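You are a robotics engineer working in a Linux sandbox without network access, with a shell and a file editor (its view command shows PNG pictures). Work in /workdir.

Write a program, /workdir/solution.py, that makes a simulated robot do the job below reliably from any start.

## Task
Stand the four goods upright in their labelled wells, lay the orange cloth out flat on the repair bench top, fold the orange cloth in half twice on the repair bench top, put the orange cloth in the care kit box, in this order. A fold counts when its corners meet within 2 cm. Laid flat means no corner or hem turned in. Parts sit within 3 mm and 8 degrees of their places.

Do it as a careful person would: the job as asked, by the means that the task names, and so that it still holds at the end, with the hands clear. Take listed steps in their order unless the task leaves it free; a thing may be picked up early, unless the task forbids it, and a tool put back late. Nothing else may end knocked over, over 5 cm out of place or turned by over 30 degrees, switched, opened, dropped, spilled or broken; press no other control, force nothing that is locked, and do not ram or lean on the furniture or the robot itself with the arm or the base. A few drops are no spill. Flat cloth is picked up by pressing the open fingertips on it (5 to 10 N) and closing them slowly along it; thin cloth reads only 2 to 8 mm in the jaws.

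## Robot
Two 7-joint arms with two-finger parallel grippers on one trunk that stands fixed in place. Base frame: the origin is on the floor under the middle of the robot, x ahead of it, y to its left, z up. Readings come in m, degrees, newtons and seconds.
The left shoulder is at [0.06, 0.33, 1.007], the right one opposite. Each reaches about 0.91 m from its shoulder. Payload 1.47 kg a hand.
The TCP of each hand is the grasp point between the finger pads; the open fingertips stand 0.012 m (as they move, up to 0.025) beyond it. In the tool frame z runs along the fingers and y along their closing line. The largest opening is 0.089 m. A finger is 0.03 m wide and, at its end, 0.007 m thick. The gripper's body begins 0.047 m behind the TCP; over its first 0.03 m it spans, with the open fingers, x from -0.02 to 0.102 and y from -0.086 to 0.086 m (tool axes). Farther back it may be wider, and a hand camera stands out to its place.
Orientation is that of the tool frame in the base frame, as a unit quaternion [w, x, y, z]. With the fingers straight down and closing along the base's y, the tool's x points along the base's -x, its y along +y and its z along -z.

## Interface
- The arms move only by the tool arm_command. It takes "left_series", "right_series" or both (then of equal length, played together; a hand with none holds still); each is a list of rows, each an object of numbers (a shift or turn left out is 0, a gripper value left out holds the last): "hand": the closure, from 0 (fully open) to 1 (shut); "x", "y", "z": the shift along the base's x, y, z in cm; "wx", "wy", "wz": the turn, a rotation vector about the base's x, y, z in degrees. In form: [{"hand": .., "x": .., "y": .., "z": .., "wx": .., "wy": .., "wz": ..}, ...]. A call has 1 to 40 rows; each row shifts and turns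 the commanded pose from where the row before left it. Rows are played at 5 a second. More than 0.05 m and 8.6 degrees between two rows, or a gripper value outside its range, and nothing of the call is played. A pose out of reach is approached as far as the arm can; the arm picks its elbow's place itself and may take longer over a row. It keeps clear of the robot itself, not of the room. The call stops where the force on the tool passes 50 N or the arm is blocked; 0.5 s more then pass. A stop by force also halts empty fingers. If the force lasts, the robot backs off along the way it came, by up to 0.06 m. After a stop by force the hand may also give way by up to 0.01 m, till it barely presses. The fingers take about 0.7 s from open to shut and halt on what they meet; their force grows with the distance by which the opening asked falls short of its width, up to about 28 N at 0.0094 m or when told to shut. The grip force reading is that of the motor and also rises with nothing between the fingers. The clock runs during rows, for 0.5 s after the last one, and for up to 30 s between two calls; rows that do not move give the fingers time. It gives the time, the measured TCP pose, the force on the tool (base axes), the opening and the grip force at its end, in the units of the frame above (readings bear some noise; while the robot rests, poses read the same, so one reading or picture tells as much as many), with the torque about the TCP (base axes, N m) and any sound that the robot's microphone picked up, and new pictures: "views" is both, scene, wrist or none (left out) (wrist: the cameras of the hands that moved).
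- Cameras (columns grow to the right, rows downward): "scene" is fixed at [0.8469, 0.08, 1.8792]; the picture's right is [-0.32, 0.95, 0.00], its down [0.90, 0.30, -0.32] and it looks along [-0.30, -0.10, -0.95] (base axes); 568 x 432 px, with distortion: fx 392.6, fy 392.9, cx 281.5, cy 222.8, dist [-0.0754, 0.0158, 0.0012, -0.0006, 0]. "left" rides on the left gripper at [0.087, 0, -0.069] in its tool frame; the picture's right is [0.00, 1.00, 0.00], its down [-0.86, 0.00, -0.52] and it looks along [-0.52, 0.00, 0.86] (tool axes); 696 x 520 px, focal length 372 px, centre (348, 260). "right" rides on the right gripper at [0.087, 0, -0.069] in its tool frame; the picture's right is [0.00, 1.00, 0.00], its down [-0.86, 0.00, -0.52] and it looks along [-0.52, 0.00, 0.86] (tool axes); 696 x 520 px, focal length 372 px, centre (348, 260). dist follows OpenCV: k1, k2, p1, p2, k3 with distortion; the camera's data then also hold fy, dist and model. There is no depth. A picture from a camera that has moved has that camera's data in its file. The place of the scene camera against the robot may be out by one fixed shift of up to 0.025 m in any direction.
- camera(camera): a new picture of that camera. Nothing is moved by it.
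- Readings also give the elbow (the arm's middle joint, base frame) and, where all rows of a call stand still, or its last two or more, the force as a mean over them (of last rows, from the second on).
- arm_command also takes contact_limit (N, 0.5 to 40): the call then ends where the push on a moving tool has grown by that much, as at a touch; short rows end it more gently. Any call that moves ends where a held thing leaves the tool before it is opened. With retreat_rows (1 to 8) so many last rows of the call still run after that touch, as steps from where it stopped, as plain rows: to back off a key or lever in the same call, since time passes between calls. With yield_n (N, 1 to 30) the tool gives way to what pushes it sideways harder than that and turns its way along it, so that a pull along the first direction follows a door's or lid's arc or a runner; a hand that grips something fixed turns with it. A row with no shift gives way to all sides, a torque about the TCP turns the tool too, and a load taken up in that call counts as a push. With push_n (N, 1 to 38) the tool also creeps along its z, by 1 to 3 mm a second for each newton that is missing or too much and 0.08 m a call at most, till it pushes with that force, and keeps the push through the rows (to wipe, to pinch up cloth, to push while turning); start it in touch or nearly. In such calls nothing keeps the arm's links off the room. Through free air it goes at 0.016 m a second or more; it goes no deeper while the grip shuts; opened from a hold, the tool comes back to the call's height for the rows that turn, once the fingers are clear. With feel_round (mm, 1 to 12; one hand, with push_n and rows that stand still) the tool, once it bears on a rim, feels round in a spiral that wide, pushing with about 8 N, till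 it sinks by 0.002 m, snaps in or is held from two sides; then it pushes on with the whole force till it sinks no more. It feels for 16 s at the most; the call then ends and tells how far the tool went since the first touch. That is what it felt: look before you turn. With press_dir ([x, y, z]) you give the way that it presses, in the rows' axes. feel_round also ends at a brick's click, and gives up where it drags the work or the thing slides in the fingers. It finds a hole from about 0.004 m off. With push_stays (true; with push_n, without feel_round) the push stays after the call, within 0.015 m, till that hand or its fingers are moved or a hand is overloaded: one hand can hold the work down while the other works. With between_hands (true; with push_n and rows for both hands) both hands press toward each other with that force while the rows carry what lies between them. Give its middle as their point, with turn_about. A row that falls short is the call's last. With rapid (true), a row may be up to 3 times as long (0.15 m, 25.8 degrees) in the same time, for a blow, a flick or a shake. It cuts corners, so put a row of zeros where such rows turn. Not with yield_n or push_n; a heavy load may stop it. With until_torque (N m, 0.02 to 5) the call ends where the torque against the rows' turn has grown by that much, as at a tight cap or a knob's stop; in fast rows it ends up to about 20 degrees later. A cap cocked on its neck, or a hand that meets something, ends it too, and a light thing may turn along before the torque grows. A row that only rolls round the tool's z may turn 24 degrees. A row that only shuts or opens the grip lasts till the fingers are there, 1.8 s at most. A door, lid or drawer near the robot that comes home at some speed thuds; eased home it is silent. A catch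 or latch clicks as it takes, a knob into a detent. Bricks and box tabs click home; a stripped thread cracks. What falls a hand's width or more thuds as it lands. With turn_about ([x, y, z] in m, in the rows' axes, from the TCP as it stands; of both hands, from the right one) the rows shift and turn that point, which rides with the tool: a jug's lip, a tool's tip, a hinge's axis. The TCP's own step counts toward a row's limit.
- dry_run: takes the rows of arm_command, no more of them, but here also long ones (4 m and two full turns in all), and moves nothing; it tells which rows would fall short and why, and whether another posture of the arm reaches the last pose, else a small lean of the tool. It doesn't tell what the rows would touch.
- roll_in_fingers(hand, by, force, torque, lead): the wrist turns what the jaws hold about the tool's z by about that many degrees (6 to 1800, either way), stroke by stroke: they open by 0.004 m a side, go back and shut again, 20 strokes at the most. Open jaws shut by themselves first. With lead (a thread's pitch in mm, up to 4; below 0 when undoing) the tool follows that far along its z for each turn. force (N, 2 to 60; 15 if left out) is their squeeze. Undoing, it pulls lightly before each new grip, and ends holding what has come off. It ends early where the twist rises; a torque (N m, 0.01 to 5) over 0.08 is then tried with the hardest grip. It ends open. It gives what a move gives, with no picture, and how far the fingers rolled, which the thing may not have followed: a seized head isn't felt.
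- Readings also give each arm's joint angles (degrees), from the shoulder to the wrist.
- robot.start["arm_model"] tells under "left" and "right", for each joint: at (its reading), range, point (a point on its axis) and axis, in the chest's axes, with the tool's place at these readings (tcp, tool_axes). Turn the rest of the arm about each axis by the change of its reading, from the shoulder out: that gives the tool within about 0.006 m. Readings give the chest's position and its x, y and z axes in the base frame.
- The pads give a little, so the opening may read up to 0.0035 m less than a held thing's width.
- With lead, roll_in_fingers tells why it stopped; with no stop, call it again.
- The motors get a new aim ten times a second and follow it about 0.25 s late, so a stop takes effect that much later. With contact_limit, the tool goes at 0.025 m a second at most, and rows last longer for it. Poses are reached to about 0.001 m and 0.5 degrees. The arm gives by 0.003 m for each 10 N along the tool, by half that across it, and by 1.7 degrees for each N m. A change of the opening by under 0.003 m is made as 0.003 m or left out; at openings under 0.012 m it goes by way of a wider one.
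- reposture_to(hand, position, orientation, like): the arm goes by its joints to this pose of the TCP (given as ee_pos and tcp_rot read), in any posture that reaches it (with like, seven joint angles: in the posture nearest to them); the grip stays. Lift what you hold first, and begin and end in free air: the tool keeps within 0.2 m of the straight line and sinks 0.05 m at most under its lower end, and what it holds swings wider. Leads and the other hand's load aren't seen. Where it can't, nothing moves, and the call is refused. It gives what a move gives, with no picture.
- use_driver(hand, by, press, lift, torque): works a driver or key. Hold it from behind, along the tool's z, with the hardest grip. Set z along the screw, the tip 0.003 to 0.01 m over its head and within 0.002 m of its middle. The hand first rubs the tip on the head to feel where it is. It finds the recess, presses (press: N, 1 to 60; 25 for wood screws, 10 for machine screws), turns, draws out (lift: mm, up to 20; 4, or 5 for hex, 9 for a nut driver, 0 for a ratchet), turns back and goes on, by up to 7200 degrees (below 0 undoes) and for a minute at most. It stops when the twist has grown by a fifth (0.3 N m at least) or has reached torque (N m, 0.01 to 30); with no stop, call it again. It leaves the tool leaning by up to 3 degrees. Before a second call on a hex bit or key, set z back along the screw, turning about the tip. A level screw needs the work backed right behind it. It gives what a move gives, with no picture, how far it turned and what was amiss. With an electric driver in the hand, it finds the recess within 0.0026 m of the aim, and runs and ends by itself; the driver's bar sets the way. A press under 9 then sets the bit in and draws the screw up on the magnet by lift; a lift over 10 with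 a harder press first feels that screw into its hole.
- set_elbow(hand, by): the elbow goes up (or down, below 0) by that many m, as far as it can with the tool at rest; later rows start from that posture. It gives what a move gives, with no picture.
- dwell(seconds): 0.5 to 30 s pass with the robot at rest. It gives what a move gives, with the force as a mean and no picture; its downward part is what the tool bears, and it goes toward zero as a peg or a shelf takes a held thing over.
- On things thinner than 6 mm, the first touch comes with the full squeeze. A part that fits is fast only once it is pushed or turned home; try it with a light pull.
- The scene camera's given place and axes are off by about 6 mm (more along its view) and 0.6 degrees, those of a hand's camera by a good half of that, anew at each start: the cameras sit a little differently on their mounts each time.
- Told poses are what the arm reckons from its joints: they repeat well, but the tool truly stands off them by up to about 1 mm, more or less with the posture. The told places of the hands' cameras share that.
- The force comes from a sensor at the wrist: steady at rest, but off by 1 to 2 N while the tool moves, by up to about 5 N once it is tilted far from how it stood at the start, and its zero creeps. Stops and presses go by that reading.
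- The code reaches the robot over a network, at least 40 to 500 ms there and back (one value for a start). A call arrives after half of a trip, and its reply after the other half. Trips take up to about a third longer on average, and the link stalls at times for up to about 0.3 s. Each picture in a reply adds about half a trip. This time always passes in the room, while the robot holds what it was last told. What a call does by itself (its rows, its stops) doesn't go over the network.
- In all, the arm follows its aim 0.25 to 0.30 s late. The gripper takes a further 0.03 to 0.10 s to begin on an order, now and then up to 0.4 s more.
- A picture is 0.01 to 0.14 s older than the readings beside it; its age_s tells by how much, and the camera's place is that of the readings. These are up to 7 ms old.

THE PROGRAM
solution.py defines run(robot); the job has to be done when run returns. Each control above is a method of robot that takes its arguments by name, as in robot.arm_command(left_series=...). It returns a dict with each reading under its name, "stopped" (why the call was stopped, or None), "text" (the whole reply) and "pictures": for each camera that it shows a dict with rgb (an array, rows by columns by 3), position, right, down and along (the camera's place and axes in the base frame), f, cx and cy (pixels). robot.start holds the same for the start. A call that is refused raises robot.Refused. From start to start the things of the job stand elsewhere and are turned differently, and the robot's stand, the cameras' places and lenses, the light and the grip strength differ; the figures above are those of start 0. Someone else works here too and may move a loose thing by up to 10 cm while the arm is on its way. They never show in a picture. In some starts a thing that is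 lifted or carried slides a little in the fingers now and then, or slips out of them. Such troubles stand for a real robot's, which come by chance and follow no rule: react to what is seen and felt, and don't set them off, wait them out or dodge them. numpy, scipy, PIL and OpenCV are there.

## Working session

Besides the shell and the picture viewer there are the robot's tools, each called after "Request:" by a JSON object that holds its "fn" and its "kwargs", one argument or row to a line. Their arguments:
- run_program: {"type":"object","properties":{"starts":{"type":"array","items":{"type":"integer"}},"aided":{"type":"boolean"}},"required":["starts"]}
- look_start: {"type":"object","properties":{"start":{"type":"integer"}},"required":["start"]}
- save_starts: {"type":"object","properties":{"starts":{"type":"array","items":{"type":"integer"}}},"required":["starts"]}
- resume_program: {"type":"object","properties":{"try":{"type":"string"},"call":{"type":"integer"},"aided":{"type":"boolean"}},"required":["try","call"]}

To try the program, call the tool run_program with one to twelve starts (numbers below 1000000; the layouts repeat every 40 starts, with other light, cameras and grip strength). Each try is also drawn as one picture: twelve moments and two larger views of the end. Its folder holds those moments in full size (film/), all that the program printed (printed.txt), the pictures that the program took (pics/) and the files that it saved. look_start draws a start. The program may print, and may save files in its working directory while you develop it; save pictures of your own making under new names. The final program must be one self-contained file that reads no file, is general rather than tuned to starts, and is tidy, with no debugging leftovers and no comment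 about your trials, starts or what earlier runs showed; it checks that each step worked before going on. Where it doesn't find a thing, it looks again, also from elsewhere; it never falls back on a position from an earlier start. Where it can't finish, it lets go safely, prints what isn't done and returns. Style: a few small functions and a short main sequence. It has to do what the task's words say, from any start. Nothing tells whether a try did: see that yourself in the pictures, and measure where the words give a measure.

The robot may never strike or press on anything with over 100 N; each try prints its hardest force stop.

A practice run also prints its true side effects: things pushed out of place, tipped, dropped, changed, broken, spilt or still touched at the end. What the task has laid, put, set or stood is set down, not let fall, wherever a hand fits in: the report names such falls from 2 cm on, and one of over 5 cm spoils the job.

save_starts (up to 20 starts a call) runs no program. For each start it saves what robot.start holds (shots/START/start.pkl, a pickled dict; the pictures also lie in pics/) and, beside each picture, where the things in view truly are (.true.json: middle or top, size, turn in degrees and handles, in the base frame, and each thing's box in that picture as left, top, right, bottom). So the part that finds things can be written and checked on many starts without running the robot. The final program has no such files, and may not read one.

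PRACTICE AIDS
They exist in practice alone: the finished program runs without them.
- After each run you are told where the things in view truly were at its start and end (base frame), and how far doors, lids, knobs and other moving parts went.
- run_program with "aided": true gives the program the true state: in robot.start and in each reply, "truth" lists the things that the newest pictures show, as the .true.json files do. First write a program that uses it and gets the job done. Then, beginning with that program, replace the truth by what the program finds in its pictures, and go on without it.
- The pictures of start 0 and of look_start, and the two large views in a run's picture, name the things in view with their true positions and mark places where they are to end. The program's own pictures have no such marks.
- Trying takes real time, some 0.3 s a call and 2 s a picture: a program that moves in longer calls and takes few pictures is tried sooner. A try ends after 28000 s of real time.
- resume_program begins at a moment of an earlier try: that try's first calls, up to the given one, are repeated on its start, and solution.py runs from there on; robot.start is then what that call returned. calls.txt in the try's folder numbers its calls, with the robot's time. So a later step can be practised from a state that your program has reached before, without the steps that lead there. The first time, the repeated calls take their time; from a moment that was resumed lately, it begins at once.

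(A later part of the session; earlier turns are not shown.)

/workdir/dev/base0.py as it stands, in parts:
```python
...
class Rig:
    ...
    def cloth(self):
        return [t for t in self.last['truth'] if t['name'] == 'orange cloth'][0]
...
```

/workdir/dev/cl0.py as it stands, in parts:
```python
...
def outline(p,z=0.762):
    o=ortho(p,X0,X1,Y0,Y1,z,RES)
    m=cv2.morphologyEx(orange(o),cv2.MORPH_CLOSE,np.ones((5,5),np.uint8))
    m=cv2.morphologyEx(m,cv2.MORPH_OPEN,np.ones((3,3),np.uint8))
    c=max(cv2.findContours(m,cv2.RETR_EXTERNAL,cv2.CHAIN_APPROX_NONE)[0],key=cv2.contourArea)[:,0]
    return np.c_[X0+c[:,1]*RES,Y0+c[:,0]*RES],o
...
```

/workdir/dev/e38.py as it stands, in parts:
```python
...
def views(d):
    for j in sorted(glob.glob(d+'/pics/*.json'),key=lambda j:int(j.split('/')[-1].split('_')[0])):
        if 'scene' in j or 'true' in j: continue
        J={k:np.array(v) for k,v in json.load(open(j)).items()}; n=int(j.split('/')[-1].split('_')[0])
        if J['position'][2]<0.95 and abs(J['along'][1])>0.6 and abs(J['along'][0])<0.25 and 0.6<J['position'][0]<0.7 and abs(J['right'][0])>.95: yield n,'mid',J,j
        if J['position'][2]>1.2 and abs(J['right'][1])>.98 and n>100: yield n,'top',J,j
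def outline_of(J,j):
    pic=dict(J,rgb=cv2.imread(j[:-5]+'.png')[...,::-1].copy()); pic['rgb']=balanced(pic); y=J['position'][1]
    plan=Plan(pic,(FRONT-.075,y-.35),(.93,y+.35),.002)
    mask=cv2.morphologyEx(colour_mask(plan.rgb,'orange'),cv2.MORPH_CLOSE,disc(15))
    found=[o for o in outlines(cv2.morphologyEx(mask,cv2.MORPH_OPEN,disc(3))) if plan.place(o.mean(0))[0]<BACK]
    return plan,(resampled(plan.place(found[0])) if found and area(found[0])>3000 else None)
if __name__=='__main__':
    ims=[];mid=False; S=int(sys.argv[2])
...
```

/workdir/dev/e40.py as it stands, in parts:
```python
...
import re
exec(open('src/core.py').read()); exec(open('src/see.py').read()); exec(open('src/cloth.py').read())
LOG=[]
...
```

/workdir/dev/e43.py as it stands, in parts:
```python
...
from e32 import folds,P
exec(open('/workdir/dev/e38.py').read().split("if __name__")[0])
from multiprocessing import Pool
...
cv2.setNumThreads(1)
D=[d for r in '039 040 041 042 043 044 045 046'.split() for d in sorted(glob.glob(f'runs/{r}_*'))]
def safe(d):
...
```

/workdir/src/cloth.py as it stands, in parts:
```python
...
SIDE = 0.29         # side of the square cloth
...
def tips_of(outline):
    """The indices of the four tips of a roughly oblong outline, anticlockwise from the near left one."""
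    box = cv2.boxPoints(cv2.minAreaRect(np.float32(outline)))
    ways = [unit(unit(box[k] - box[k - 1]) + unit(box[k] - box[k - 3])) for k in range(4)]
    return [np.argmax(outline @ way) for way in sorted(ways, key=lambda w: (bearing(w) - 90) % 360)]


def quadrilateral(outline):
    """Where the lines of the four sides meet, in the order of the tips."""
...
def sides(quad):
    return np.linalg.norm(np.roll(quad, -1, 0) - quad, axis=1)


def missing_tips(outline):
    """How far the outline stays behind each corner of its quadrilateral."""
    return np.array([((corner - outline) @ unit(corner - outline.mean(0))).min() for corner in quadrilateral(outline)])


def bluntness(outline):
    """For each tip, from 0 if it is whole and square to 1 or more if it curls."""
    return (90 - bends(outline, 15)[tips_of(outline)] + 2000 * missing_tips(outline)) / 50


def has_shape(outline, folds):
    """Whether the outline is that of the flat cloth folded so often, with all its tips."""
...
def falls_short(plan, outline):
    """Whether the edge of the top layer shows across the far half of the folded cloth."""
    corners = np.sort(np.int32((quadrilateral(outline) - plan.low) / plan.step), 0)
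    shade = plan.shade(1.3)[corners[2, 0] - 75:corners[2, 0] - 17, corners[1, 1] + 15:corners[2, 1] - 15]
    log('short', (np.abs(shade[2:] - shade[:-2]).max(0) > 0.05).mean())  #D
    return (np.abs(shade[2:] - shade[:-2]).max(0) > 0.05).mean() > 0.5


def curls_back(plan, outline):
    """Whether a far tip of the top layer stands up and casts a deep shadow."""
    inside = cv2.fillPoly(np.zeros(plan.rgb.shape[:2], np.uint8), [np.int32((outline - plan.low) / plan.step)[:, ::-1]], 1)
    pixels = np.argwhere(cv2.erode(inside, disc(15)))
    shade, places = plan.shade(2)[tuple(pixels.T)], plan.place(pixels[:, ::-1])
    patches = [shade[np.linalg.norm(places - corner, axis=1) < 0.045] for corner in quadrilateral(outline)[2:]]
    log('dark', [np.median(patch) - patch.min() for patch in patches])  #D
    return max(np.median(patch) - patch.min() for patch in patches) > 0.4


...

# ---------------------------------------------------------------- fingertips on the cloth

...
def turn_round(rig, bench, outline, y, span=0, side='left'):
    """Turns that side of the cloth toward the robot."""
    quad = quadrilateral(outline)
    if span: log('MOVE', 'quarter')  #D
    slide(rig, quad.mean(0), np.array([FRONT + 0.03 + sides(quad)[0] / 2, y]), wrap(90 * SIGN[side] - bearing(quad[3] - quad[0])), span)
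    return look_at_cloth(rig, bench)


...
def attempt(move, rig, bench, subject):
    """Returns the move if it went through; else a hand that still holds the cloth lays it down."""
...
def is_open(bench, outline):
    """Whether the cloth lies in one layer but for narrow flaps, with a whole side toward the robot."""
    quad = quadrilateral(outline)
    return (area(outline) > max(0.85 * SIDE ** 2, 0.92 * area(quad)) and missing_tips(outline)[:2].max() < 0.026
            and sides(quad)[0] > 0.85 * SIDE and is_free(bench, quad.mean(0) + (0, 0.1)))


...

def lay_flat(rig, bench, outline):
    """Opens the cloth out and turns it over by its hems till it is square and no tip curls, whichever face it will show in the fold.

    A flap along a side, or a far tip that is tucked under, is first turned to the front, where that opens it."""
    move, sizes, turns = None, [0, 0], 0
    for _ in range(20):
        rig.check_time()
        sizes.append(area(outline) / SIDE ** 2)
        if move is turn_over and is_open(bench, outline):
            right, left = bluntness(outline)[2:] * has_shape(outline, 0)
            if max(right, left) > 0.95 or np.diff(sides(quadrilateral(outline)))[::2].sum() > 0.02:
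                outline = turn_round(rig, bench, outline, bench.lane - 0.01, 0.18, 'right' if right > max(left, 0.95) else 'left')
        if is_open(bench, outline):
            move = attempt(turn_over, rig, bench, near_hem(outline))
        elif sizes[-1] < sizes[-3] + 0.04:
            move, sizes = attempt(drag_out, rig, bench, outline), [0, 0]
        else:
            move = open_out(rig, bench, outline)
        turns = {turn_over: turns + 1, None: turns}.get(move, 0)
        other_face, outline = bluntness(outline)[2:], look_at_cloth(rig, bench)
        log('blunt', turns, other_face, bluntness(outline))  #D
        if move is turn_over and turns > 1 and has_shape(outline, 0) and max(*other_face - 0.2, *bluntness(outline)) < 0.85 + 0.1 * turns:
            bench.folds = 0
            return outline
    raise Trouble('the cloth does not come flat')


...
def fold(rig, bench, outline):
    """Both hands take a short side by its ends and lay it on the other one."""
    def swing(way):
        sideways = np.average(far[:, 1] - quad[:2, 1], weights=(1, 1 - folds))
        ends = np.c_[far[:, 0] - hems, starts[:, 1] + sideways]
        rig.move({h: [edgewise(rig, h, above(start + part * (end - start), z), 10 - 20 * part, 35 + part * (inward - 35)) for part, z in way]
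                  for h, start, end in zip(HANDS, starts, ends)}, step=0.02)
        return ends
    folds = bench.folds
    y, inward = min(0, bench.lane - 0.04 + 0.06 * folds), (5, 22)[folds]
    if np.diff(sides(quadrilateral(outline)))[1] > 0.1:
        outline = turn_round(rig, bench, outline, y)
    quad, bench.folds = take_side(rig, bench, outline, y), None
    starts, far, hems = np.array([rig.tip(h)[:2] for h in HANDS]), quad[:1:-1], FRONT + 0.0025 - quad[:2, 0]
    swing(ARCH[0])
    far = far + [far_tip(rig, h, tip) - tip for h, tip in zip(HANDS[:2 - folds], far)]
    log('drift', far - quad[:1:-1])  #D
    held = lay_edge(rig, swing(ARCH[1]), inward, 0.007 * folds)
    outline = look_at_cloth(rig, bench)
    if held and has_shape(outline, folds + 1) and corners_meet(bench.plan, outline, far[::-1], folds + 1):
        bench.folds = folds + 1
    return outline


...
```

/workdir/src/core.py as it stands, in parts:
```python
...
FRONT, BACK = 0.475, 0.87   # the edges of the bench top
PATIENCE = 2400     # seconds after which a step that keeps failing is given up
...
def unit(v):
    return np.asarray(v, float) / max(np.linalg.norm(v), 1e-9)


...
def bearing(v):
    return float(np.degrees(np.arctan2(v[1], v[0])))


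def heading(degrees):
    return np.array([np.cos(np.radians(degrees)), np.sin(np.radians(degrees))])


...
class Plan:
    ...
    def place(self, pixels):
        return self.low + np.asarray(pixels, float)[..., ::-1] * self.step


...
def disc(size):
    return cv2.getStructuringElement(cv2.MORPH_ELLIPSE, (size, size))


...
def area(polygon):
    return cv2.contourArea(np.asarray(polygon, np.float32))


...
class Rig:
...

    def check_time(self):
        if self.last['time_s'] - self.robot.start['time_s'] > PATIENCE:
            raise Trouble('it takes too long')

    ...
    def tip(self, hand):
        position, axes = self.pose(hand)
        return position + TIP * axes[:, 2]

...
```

View /workdir/v/b.png

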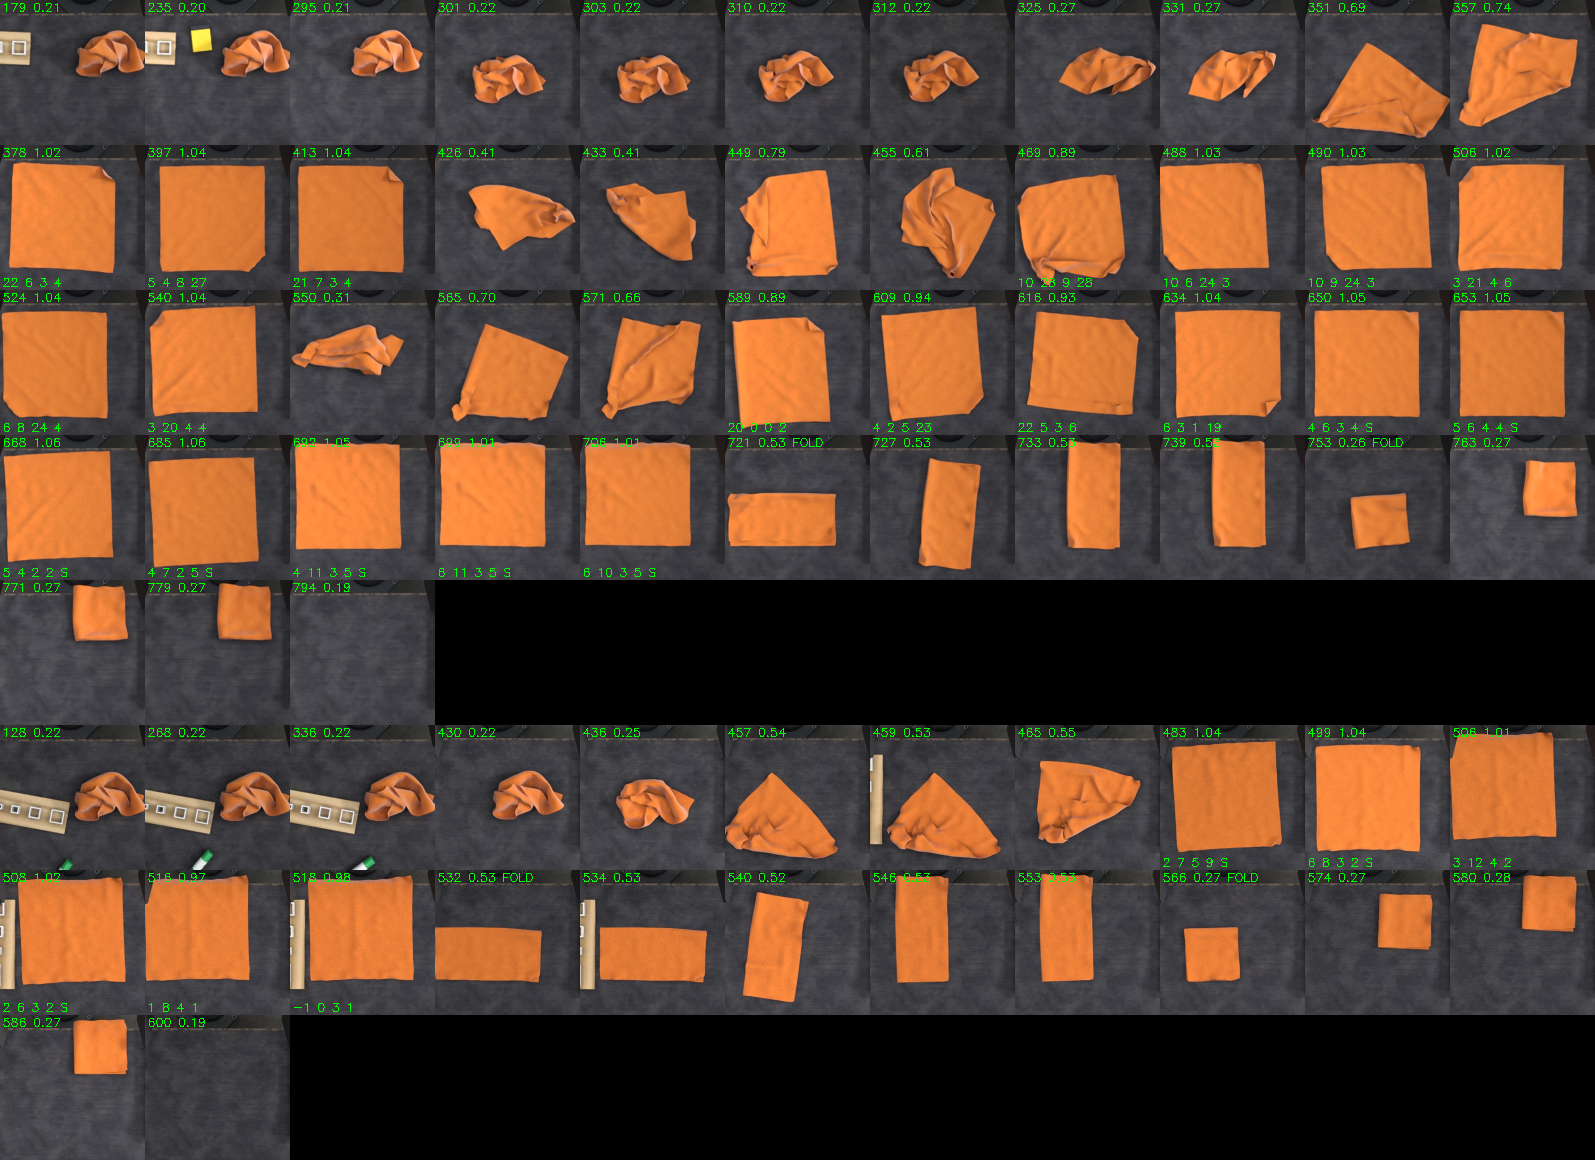

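```bash
cd /workdir && cat > dev/e46.py <<'EOF'
import sys
exec(open('/workdir/dev/e38.py').read().split("if __name__")[0])
from multiprocessing import Pool
def dark(plan,outline):
    inside = cv2.fillPoly(np.zeros(plan.rgb.shape[:2], np.uint8), [np.int32((outline - plan.low) / plan.step)[:, ::-1]], 1)
    pixels = np.argwhere(cv2.erode(inside, disc(15)))
    shade, places = plan.shade(2)[tuple(pixels.T)], plan.place(pixels[:, ::-1])
    patches = [shade[np.linalg.norm(places - c, axis=1) < 0.04] for c in [outline[np.linalg.norm(outline-q,axis=1).argmin()] for q in quadrilateral(outline)]]
    return np.array([np.median(p)-p.min() for p in patches])
def one(d):
    S=[];last=-9
    for n,k,J,j in views(d):
        if k=='mid' or abs(J['position'][1]+.03)>.17: continue
        plan,o=outline_of(J,j)
        if o is None or area(o)<.85*SIDE**2 or o[:,0].min()<FRONT-.003 or n-last<4: continue
        last=n; b=bluntness(o)
        crops=[cv2.getRectSubPix(plan.rgb,(80,80),tuple(float(v) for v in ((q+.025*unit(o.mean(0)-q)-plan.low)*1000)[::-1])) for q in quadrilateral(o)]
        S.append((n,b,missing_tips(o),dark(plan,o),crops))
    out=[]
    for i,(n,b,m,dk,crops) in enumerate(S):
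        for c in (2,3):
            if b[c]>.95:
                nx=' > '.join('+%d '%(s[0]-p[0])+','.join('%d'%round(10*v) for v in s[1]) for p,s in zip(S[i:],S[i+1:i+4]))
                im=cv2.resize(crops[c],(160,160)); cv2.putText(im,'%s %d d%.2f'%(d[-3:],n,dk[c]),(2,11),0,.4,(0,255,0))
                out.append(('%s %d c%d b%d m%d dark %.2f | %s'%(d[-3:],n,c,10*b[c],1000*m[c],dk[c],nx),im))
    return out
cv2.setNumThreads(1)
with Pool(2) as p: R=sum(p.map(one,[d for r in '044 045 046'.split() for d in sorted(glob.glob(f'runs/{r}_*'))]),[])
for r in R: print(r[0])
ims=[r[1] for r in R]; ims+=[0*ims[0]]*(-len(ims)%10)
cv2.imwrite('v/a.png',np.vstack([np.hstack(ims[i:i+10]) for i in range(0,len(ims),10)])[...,::-1])
EOF
time python3 dev/e46.py
```

```text
121 239 c3 b9 m12 dark 0.29 | +17 13,8,3,6 > +16 7,10,1,14 > +17 13,3,3,7
121 272 c3 b13 m8 dark 0.15 | +17 13,3,3,7 > +16 7,3,5,16 > +17 15,7,3,6
121 305 c3 b16 m10 dark 0.12 | +17 15,7,3,6 > +17 6,1,4,12
121 339 c3 b12 m7 dark 0.11 | 
122 293 c2 b14 m17 dark 0.22 | +8 4,4,10,18 > +22 5,-1,0,2 > +17 4,5,2,4
122 301 c2 b10 m12 dark 0.43 | +22 5,-1,0,2 > +17 4,5,2,4
122 301 c3 b17 m22 dark 0.38 | +22 5,-1,0,2 > +17 4,5,2,4
124 217 c2 b12 m10 dark 0.16 | +17 9,8,8,4 > +17 5,10,0,8 > +17 9,7,3,6
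124 217 c3 b15 m12 dark 0.24 | +17 9,8,8,4 > +17 5,10,0,8 > +17 9,7,3,6
131 212 c2 b12 m11 dark 0.13 | +8 5,6,11,12 > +17 7,4,2,3
131 220 c2 b10 m12 dark 0.14 | +17 7,4,2,3
131 220 c3 b12 m12 dark 0.51 | +17 7,4,2,3
132 211 c3 b15 m28 dark 0.43 | +20 8,5,11,3 > +19 3,14,5,5 > +16 6,5,12,3
132 231 c2 b11 m8 dark 0.11 | +19 3,14,5,5 > +16 6,5,12,3 > +17 5,13,7,5
132 266 c2 b12 m10 dark 0.13 | +17 5,13,7,5 > +18 4,6,13,4 > +238 10,13,2,7
132 301 c2 b13 m12 dark 0.10 | +238 10,13,2,7 > +17 6,8,7,5 > +15 7,8,5,4
134 489 c2 b12 m6 dark 0.04 | +7 8,12,3,5 > +19 5,9,11,3 > +162 13,5,0,19
134 515 c2 b10 m5 dark 0.03 | +162 13,5,0,19 > +16 17,9,2,11 > +7 8,18,6,2
134 677 c3 b18 m30 dark 0.38 | +16 17,9,2,11 > +7 8,18,6,2 > +20 5,5,15,14
134 693 c3 b10 m5 dark 0.06 | +7 8,18,6,2 > +20 5,5,15,14 > +7 16,4,6,14
134 720 c2 b14 m10 dark 0.10 | +7 16,4,6,14 > +29 12,9,3,14 > +7 17,13,5,4
134 720 c3 b14 m12 dark 0.25 | +7 16,4,6,14 > +29 12,9,3,14 > +7 17,13,5,4
134 727 c3 b13 m11 dark 0.07 | +29 12,9,3,14 > +7 17,13,5,4 > +17 3,6,13,11
134 756 c3 b13 m7 dark 0.10 | +7 17,13,5,4 > +17 3,6,13,11 > +6 3,6,12,11
134 780 c2 b12 m9 dark 0.09 | +6 3,6,12,11
134 780 c3 b10 m4 dark 0.21 | +6 3,6,12,11
134 786 c2 b11 m8 dark 0.08 | 
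134 786 c3 b10 m5 dark 0.22 | 
135 264 c2 b10 m11 dark 0.23 | +8 2,9,3,13 > +16 10,4,4,4 > +31 4,6,7,2
135 272 c3 b13 m14 dark 0.35 | +16 10,4,4,4 > +31 4,6,7,2 > +62 4,7,6,2
137 327 c2 b11 m9 dark 0.13 | +8 7,12,2,9 > +16 6,4,13,7 > +8 4,13,7,5
137 351 c2 b12 m9 dark 0.06 | +8 4,13,7,5 > +16 10,7,10,4 > +213 3,20,5,4
137 375 c2 b10 m6 dark 0.13 | +213 3,20,5,4 > +20 2,6,18,3 > +16 2,20,7,5
137 608 c2 b18 m18 dark 0.05 | +16 2,20,7,5 > +18 2,5,23,5 > +7 5,16,5,2
137 642 c2 b22 m17 dark 0.05 | +7 5,16,5,2 > +19 5,1,17,5 > +16 4,9,5,2
137 668 c2 b17 m19 dark 0.12 | +16 4,9,5,2 > +29 5,4,16,2
137 713 c2 b15 m11 dark 0.09 | 
142 323 c3 b11 m12 dark 0.41 | +16 7,6,0,6 > +16 6,2,0,4
143 205 c3 b21 m31 dark 0.38 | +17 4,10,5,6 > +16 6,6,5,4
144 256 c3 b13 m7 dark 0.04 | +7 16,5,4,-2 > +17 5,1,1,5
146 207 c2 b15 m14 dark 0.05 | +10 3,18,3,6 > +20 5,5,17,1 > +7 3,19,2,6
146 237 c2 b17 m15 dark 0.11 | +7 3,19,2,6 > +20 4,2,18,2 > +8 3,18,2,5
146 264 c2 b17 m13 dark 0.05 | +8 3,18,2,5 > +18 6,7,19,2 > +16 3,10,2,3
146 290 c2 b19 m18 dark 0.19 | +16 3,10,2,3 > +16 5,3,18,3 > +17 5,6,4,4
146 322 c2 b18 m19 dark 0.16 | +17 5,6,4,4
147 397 c3 b26 m27 dark 0.04 | +16 21,7,3,4 > +56 10,28,9,28 > +19 10,6,24,3
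147 469 c3 b28 m41 dark 0.32 | +19 10,6,24,3 > +18 3,21,4,6 > +18 6,8,24,4
147 488 c2 b24 m24 dark 0.08 | +18 3,21,4,6 > +18 6,8,24,4 > +16 3,20,4,4
147 524 c2 b23 m24 dark 0.08 | +16 3,20,4,4 > +49 20,0,0,2 > +20 4,2,5,23
147 609 c3 b23 m28 dark 0.08 | +7 22,5,3,6 > +18 6,3,1,19 > +16 4,6,3,4
147 634 c3 b19 m27 dark 0.39 | +16 4,6,3,4 > +18 5,4,2,2 > +17 4,7,2,5
149 318 c2 b14 m8 dark 0.13 | +8 5,15,2,9 > +17 14,6,12,2 > +8 6,15,1,12
149 343 c2 b12 m7 dark 0.04 | +8 6,15,1,12 > +16 8,5,14,3 > +8 5,12,4,9
149 351 c3 b11 m9 dark 0.05 | +16 8,5,14,3 > +8 5,12,4,9 > +16 11,7,12,3
149 367 c2 b14 m7 dark 0.08 | +8 5,12,4,9 > +16 11,7,12,3
149 391 c2 b12 m5 dark 0.08 | 
153 236 c3 b13 m7 dark 0.08 | +8 15,3,3,3 > +16 4,5,3,16 > +8 15,5,4,3
153 260 c3 b15 m9 dark 0.08 | +8 15,5,4,3 > +16 2,5,3,13 > +8 14,3,4,4
153 284 c3 b12 m6 dark 0.08 | +8 14,3,4,4 > +17 4,5,3,17 > +7 16,5,5,4
153 309 c3 b16 m9 dark 0.09 | +7 16,5,5,4 > +17 2,5,5,14
153 333 c3 b13 m7 dark 0.06 | 
real	0m35.989s
user	0m54.935s
sys	0m9.500s
```

View /workdir/v/a.png

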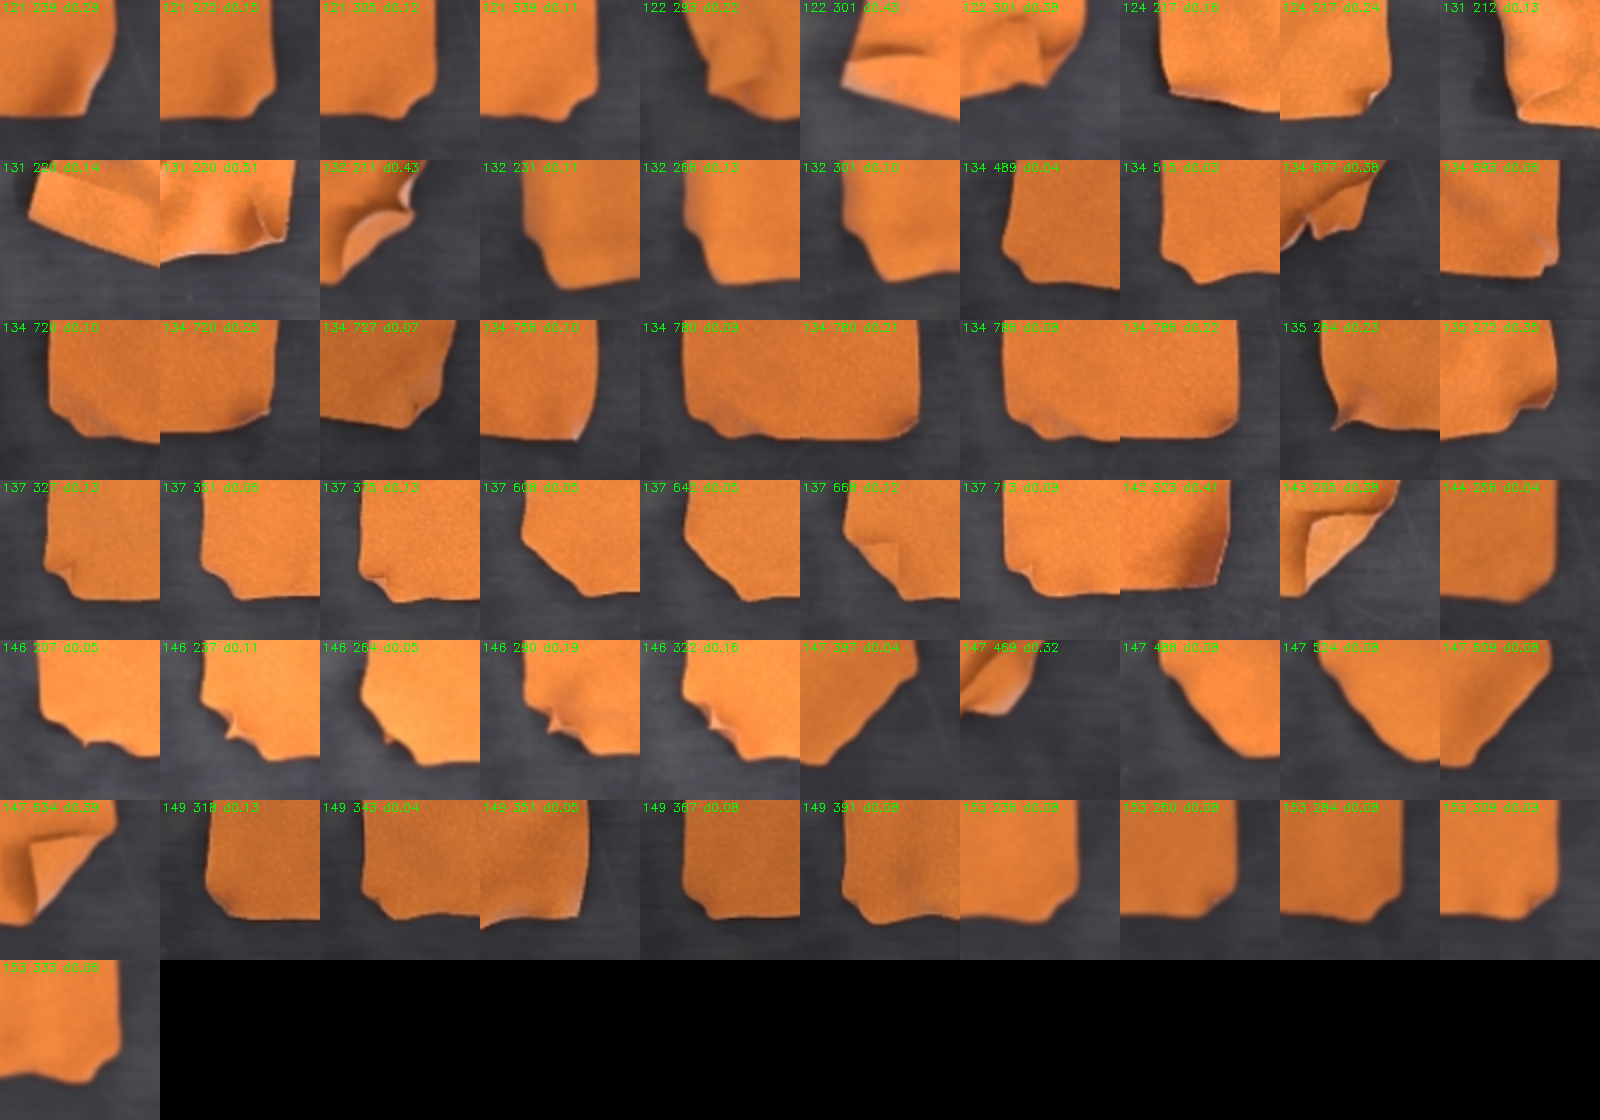

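```bash
cd /workdir && python3 - <<'EOF'
s=open('dev/cloth_v13.py').read()
old=s[s.index('def curls_back('):s.index('# ---------------------------------------------------------------- fingertips on the cloth')]
new='''def shadows(plan, outline):
    """How deep a shadow lies on the cloth by each far tip: one that stands up or is turned back casts one."""
    inside = cv2.fillPoly(np.zeros(plan.rgb.shape[:2], np.uint8), [np.int32((outline - plan.low) / plan.step)[:, ::-1]], 1)
    pixels = np.argwhere(cv2.erode(inside, disc(15)))
    shade = plan.shade(2)[tuple(pixels.T)]
    distances = np.linalg.norm(plan.place(pixels[:, ::-1]) - quadrilateral(outline)[2:, None], axis=2)
    patches = [shade[distance < distance.min() + 0.034] for distance in distances]
    log('dark', [np.median(patch) - patch.min() for patch in patches])  #D
    return np.array([np.median(patch) - patch.min() for patch in patches])


def raggedness(outline):
    """How wavy the far side is, or how blunt its tips are beside the near ones; from 1 on, a corner is out of place."""
    (right, left), quad, missing = tips_of(outline)[2:], quadrilateral(outline), missing_tips(outline)
    side = np.roll(outline, -right, 0)[8:(left - right) % len(outline) - 8]
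    return max(np.ptp(side @ heading(bearing(quad[3] - quad[2]) - 90)) / 0.0085, (missing[2:].max() - missing[:2].min()) / 0.0054)


def corners_meet(plan, outline, far, folds, leniency):
    """Whether the top layer ends on the tips that lay at `far` before the fold; after the second, all corners are at the far left tip."""
    shifts = np.linalg.norm(outline[tips_of(outline)[2:]] - far, axis=1)
    log('moved', shifts)  #D
    if folds == 1:
        in_place = shifts.max() < 0.033 and raggedness(outline) < leniency
    else:
        in_place = shifts[1] < 0.022 and missing_tips(outline)[3] < 0.009 * leniency
    return in_place and not falls_short(plan, outline) and shadows(plan, outline).max() < 0.4


'''
s=s.replace(old,new)
a="    if held and has_shape(outline, folds + 1) and corners_meet(bench.plan, outline, far[::-1], folds + 1):"
assert a in s
s=s.replace(a,"    leniency = max(1, 2 * rig.elapsed() / PATIENCE)     # much handling leaves the hems wavy\n"+a.replace("folds + 1):","folds + 1, leniency):"))
old=s[s.index('def lay_flat('):s.index('        if is_open(bench, outline):\n            move = attempt(turn_over')]
new='''def side_to_open(plan, outline, mind_tips):
    """The side with a flap along it or with its far tip tucked under, if any: turning over opens these only from the front."""
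    right, left = bluntness(outline)[2:] * (shadows(plan, outline) < 0.25) * mind_tips
    if right > max(left, 0.95):
        return 'right'
    return 'left' if left > 0.95 or np.diff(sides(quadrilateral(outline)))[::2].sum() > 0.02 else None


def lay_flat(rig, bench, outline):
    """Opens the cloth out and turns it over by its hems till it is square and no tip curls, whichever face it will show in the fold."""
    move, sizes, turns, turned_round = None, [0, 0], 0, -np.inf
    for count in range(20):
        rig.check_time()
        sizes.append(area(outline) / SIDE ** 2)
        if move is turn_over and is_open(bench, outline) and (side := side_to_open(bench.plan, outline, count > turned_round + 3)):
            outline, turned_round = turn_round(rig, bench, outline, bench.lane - 0.01, 0.18, side), count
'''
s=s.replace(old,new)
open('src/cloth.py','w').write(s)
c=open('src/core.py').read()
if 'def elapsed' not in c:
    c=c.replace("""    def check_time(self):
        if self.last['time_s'] - self.robot.start['time_s'] > PATIENCE:""","""    def elapsed(self):
        return self.last['time_s'] - self.robot.start['time_s']

    def check_time(self):
        if self.elapsed() > PATIENCE:""")
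open('src/core.py','w').write(c)
EOF
grep -n "def elapsed" src/core.py; sed -n '/^def is_open/,/^# ------.*folding/p' src/cloth.py; cat /tmp/smoke2.py; cat /tmp/smoke.py
```

```text
179:    def elapsed(self):
def is_open(bench, outline):
    """Whether the cloth lies in one layer but for narrow flaps, with a whole side toward the robot."""
    quad = quadrilateral(outline)
    return (area(outline) > max(0.85 * SIDE ** 2, 0.92 * area(quad)) and missing_tips(outline)[:2].max() < 0.026
            and sides(quad)[0] > 0.85 * SIDE and is_free(bench, quad.mean(0) + (0, 0.1)))


def near_hem(outline):
    """The ends of the near side, less what is turned in at its tips."""
    left, right = quadrilateral(outline)[:2]
    return np.array([left, right]) + np.outer(np.clip(missing_tips(outline)[:2] - 0.009, 0, 0.02) * (1, -1), unit(right - left))


def side_to_open(plan, outline, mind_tips):
    """The side with a flap along it or with its far tip tucked under, if any: turning over opens these only from the front."""
    right, left = bluntness(outline)[2:] * (shadows(plan, outline) < 0.25) * mind_tips
    if right > max(left, 0.95):
        return 'right'
    return 'left' if left > 0.95 or np.diff(sides(quadrilateral(outline)))[::2].sum() > 0.02 else None


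def lay_flat(rig, bench, outline):
    """Opens the cloth out and turns it over by its hems till it is square and no tip curls, whichever face it will show in the fold."""
    move, sizes, turns, turned_round = None, [0, 0], 0, -np.inf
    for count in range(20):
        rig.check_time()
        sizes.append(area(outline) / SIDE ** 2)
        if move is turn_over and is_open(bench, outline) and (side := side_to_open(bench.plan, outline, count > turned_round + 3)):
            outline, turned_round = turn_round(rig, bench, outline, bench.lane - 0.01, 0.18, side), count
        if is_open(bench, outline):
            move = attempt(turn_over, rig, bench, near_hem(outline))
        elif sizes[-1] < sizes[-3] + 0.04:
            move, sizes = attempt(drag_out, rig, bench, outline), [0, 0]
        else:
            move = open_out(rig, bench, outline)
        turns = {turn_over: turns + 1, None: turns}.get(move, 0)
        other_face, outline = bluntness(outline)[2:], look_at_cloth(rig, bench)
        log('blunt', turns, other_face, bluntness(outline))  #D
        if move is turn_over and turns > 1 and has_shape(outline, 0) and max(*other_face - 0.2, *bluntness(outline)) < 0.85 + 0.1 * turns:
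            bench.folds = 0
            return outline
    raise Trouble('the cloth does not come flat')


# ---------------------------------------------------------------- folding and packing the cloth
import pickle
exec(open('/workdir/solution.py').read())
np.set_printoptions(precision=3,suppress=True,linewidth=200)
s=open('/tmp/smoke.py').read(); exec(s[s.index("S=pickle"):s.index("for folds,w")])
load=lambda st,c:pickle.load(open(f'/workdir/runs/044_start{st}/o_{c:03d}.pkl','rb'))['outline']
import re
for st in (121,132):
    cs=[int(c) for c in re.findall(r'\[c(\d+) \S+ \S+\] blunt [1-9]',open(f'/workdir/runs/044_start{st}/log.txt').read())]
    good=[int(c) for c in re.findall(r'\[c(\d+) \S+ \S+\] blunt [1-9]',open('/workdir/runs/044_start129/log.txt').read())]
    seq=[load(st,cs[0]),load(129,good[0]),load(129,good[1])]
    rig,bench=Rig(Fake()),Bench(); bench.box=np.array([.65,.28,0]); bench.lane=-.045
    rig.rest = {h: rig.reaching(h, above((0.6, bench.lane + 0.33 * SIGN[h]), 0.3), 0) for h in HANDS}
    look_at_cloth=lambda rig,bench: seq.pop(0)
    _s=slide
    def slide(rig,*a): print('slide',a); _s(rig,*a); print('   ',[(rig.tip(h),round(rig.yaw(h)),round(rig.stretch(h,*rig.pose(h)),2)) for h in HANDS])
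    o=lay_flat(rig,bench,load(129,good[0])); print(bench.folds)
    look_at_cloth=lambda rig,bench: o-(o[:,0].max()-.746,0)
    print(take_side(rig,bench,o,-.08)); slide=_s
import os,pickle,glob
os.chdir('/tmp/sm_start1')
exec(open('/workdir/solution.py').read())
np.set_printoptions(precision=4,suppress=True,linewidth=200)
S=pickle.load(open('/workdir/shots/0/start.pkl','rb'))
class Fake:
    Refused=RuntimeError
    def __init__(s): s.start=dict(S); s.s=dict(S)
    def arm_command(s,left_series=None,right_series=None,**k):
        r=dict(s.s)
        for h,rows in (('left',left_series),('right',right_series)):
            if not rows: continue
            assert len(rows)<=40
            p=np.array(r[h+'_ee_pos']); w,x,y,z=r[h+'_tcp_rot']; R=Rot.from_quat([x,y,z,w])
            for row in rows:
                d=np.array([row.get(a,0) for a in 'xyz'])/100; t=[row.get(a,0) for a in ('wx','wy','wz')]
                assert np.linalg.norm(d)<=0.05 and np.linalg.norm(t)<=8.6
                p=p+d; R=Rot.from_rotvec(t,degrees=True)*R
                if 'hand' in row: r[h+'_opening']=max(0.002,0.089*(1-row['hand']))
            x,y,z,w=R.as_quat(); r[h+'_ee_pos']=list(p); r[h+'_tcp_rot']=[w,x,y,z]
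        r['stopped']=None; s.s=r; return r
    def reposture_to(s,**k): return s.s
    def camera(s,camera):
        w,x,y,z=s.s[camera+'_tcp_rot']; A=Rot.from_quat([x,y,z,w]).as_matrix()
        pic=dict(position=np.array(s.s[camera+'_ee_pos'])+A@[0.087,0,-0.069],right=A@[0,1,0],down=A@unit([-.86,0,-.52]),along=A@unit([-.52,0,.86]),f=372,cx=348,cy=260)
        im=np.full((520,696,3),60,np.uint8)
        g=np.array(list(product(np.arange(Q[0,0]+.15,Q[2,0]+1e-6,.0005),np.arange(Q[1,1],Q[0,1]+1e-6,.0005))))+SH
        uv=project(pic,np.insert(g,2,BENCH_Z+.003,1)).round().astype(int); ok=(uv>=0).all(1)&(uv<[696,520]).all(1)
        m=np.zeros((520,696),np.uint8); m[uv[ok,1],uv[ok,0]]=1; im[cv2.morphologyEx(m,cv2.MORPH_CLOSE,disc(5))>0]=(230,120,40)
        return {'pictures':{camera:dict(pic,rgb=im)}}
for folds,w in ((0,.29),(1,.148)):
    rig,bench=Rig(Fake()),Bench(); bench.folds=folds
    Q=np.array([[.452,w/2],[.452,-w/2],[.742,-w/2],[.742,w/2]])-[0,.04]; SH=np.array([-.004,.006])
    O=resampled(np.concatenate([np.linspace(Q[i],Q[(i+1)%4],200) for i in range(4)]))
    def take_side(rig,bench,outline,y):
        grip_overhang(rig,{h:c[1]-INSET*SIGN[h] for h,c in zip(HANDS,Q)}); return Q.copy()
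    def look_at_cloth(rig,bench): return O
    _l=lay_edge
    def lay_edge(rig,ends,*a): print('ends',ends.ravel()); return False
    fold(rig,bench,O); lay_edge=_l
print([l for l in open('log.txt') if 'drift' in l][-2:])
```

```bash
cd /workdir && python3 - <<'EOF'
s=open('src/cloth.py').read()
s=s.replace("bluntness(outline)[2:] * (shadows(plan, outline) < 0.25) * mind_tips","bluntness(outline)[2:] * (missing_tips(outline)[2:] < 0.032) * (shadows(plan, outline) < 0.25) * mind_tips")
s=s.replace('''def lay_flat(''','''def tips_lie_flat(outline, other_face, turns):
    """The far tips must be whole; the near ones, which the hands take up to fold, may keep a curl that turning does not cure."""
    blunt = bluntness(outline)
    return blunt[2:].max() < 0.92 + 0.02 * turns and max(*other_face - 0.1 * turns, *blunt[:2]) < 0.85 + 0.1 * turns


def lay_flat(''')
s=s.replace("max(*other_face - 0.2, *bluntness(outline)) < 0.85 + 0.1 * turns:","tips_lie_flat(outline, other_face, turns):")
s=s.replace('''        sizes.append(area(outline) / SIDE ** 2)
        if move is turn_over and is_open''','''        if move is turn_over and is_open''')
s=s.replace('''            outline, turned_round = turn_round(rig, bench, outline, bench.lane - 0.01, 0.18, side), count
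''','''            outline, turned_round, sizes = turn_round(rig, bench, outline, bench.lane - 0.01, 0.18, side), count, [0, 0]
        sizes.append(area(outline) / SIDE ** 2)
''')
open('src/cloth.py','w').write(s)
EOF
for r in 044_start130 044_start132 043_start110 043_start116 040_start82 041_start85; do echo $r; awk '/MOVE fold/{f=1} f' runs/$r/log.txt | grep -o "MOVE [a-z_]*\|top [0-9.]*\|TROUBLE.*" | sed 's/MOVE //;s/top //' | cut -c1-30 | tr '\n' ' ' | cut -c1-600; echo; done; python3 dev/e38.py runs/045_start135 145 b; python3 dev/e38.py runs/044_start130 145 c; python3 dev/e38.py runs/044_start132 145 d;  python3 -c "
import cv2,numpy as np
cv2.imwrite('v/b.png',np.vstack([cv2.imread('v/b.png')[:290],cv2.imread('v/c.png'),cv2.imread('v/d.png')]))"
```

```text
044_start130
fold 0.7640 0.7650 0.8580 0.8580 0.7710 turn_over 0.7740 turn_over 0.7740 drag_out 0.8070 spread 0.8010 0.8030 turn_over 0.7750 quarter 0.7790 turn_over 0.7750 fold 0.7750 0.7750 0.8460 0.8460 0.7770 fold 0.7770 0.7770 0.7770 0.8620 0.7810 pack 0.7830 0.7820 0.7820 0.7830 

044_start132
fold 0.7730 0.7730 0.8530 0.8530 0.7760 fold 0.7760 0.7760 0.7750 0.8560 0.7870 0.7870 0.7870 0.7870 0.7870 drag_out 0.8180 0.8070 spread 0.8040 spread 0.7790 0.7790 spread 0.7820 0.7780 spread 0.7820 drag_out 0.8010 spread 0.7960 0.7940 spread 0.7950 spread 0.7900 turn_over 0.7710 turn_over 0.7680 fold 0.7670 0.7660 0.8550 0.8550 0.7730 fold TROUBLE fold_and_pack_cloth 't 

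043_start110
fold 0.7700 0.7690 0.7700 turn_over 0.7720 turn_over 0.7750 drag_out 0.8010 spread 0.8000 spread 0.7970 drag_out 0.8020 spread 0.7940 0.7910 turn_over 0.7760 0.7850 spread TROUBLE a pose is out of reach TROUBLE fold_and_pack_cloth a  0.7940 spread 0.7860 0.7860 turn_over 0.7730 turn_over 0.7690 fold 0.7670 0.7680 0.7800 fold 0.7800 0.7790 0.7800 0.7820 0.7810 0.7810 0.7810 0.7810 drag_out 0.8180 0.8130 0.8130 0.8060 0.8060 drag_out 0.8020 0.8010 spread 0.7960 spread TROUBLE fold_and_pack_cloth 't 

043_start116
fold 0.7690 0.7690 0.7690 turn_over 0.7750 turn_over 0.7890 0.7830 spread 0.7730 turn_over 0.7700 turn_over 0.7760 fold 0.7760 0.7760 0.7740 fold 0.7740 0.7730 0.7730 0.7820 0.7820 0.7820 0.7810 0.7810 drag_out 0.8120 0.7980 0.7980 0.7970 0.7970 drag_out 0.8190 0.8070 0.8070 0.8060 spread 0.8060 0.8010 spread 0.7960 0.7950 turn_over 0.7840 turn_over 0.7750 spread 0.7840 turn_over 0.7840 drag_out 0.8060 spread TROUBLE fold_and_pack_cloth 't 

040_start82
fold 0.7660 0.7660 0.7710 fold 0.7710 0.7710 0.7680 TROUBLE fold_and_pack_cloth st 

041_start85
fold 0.7700 0.7700 0.7720 fold 0.7720 0.7710 0.7720 
```

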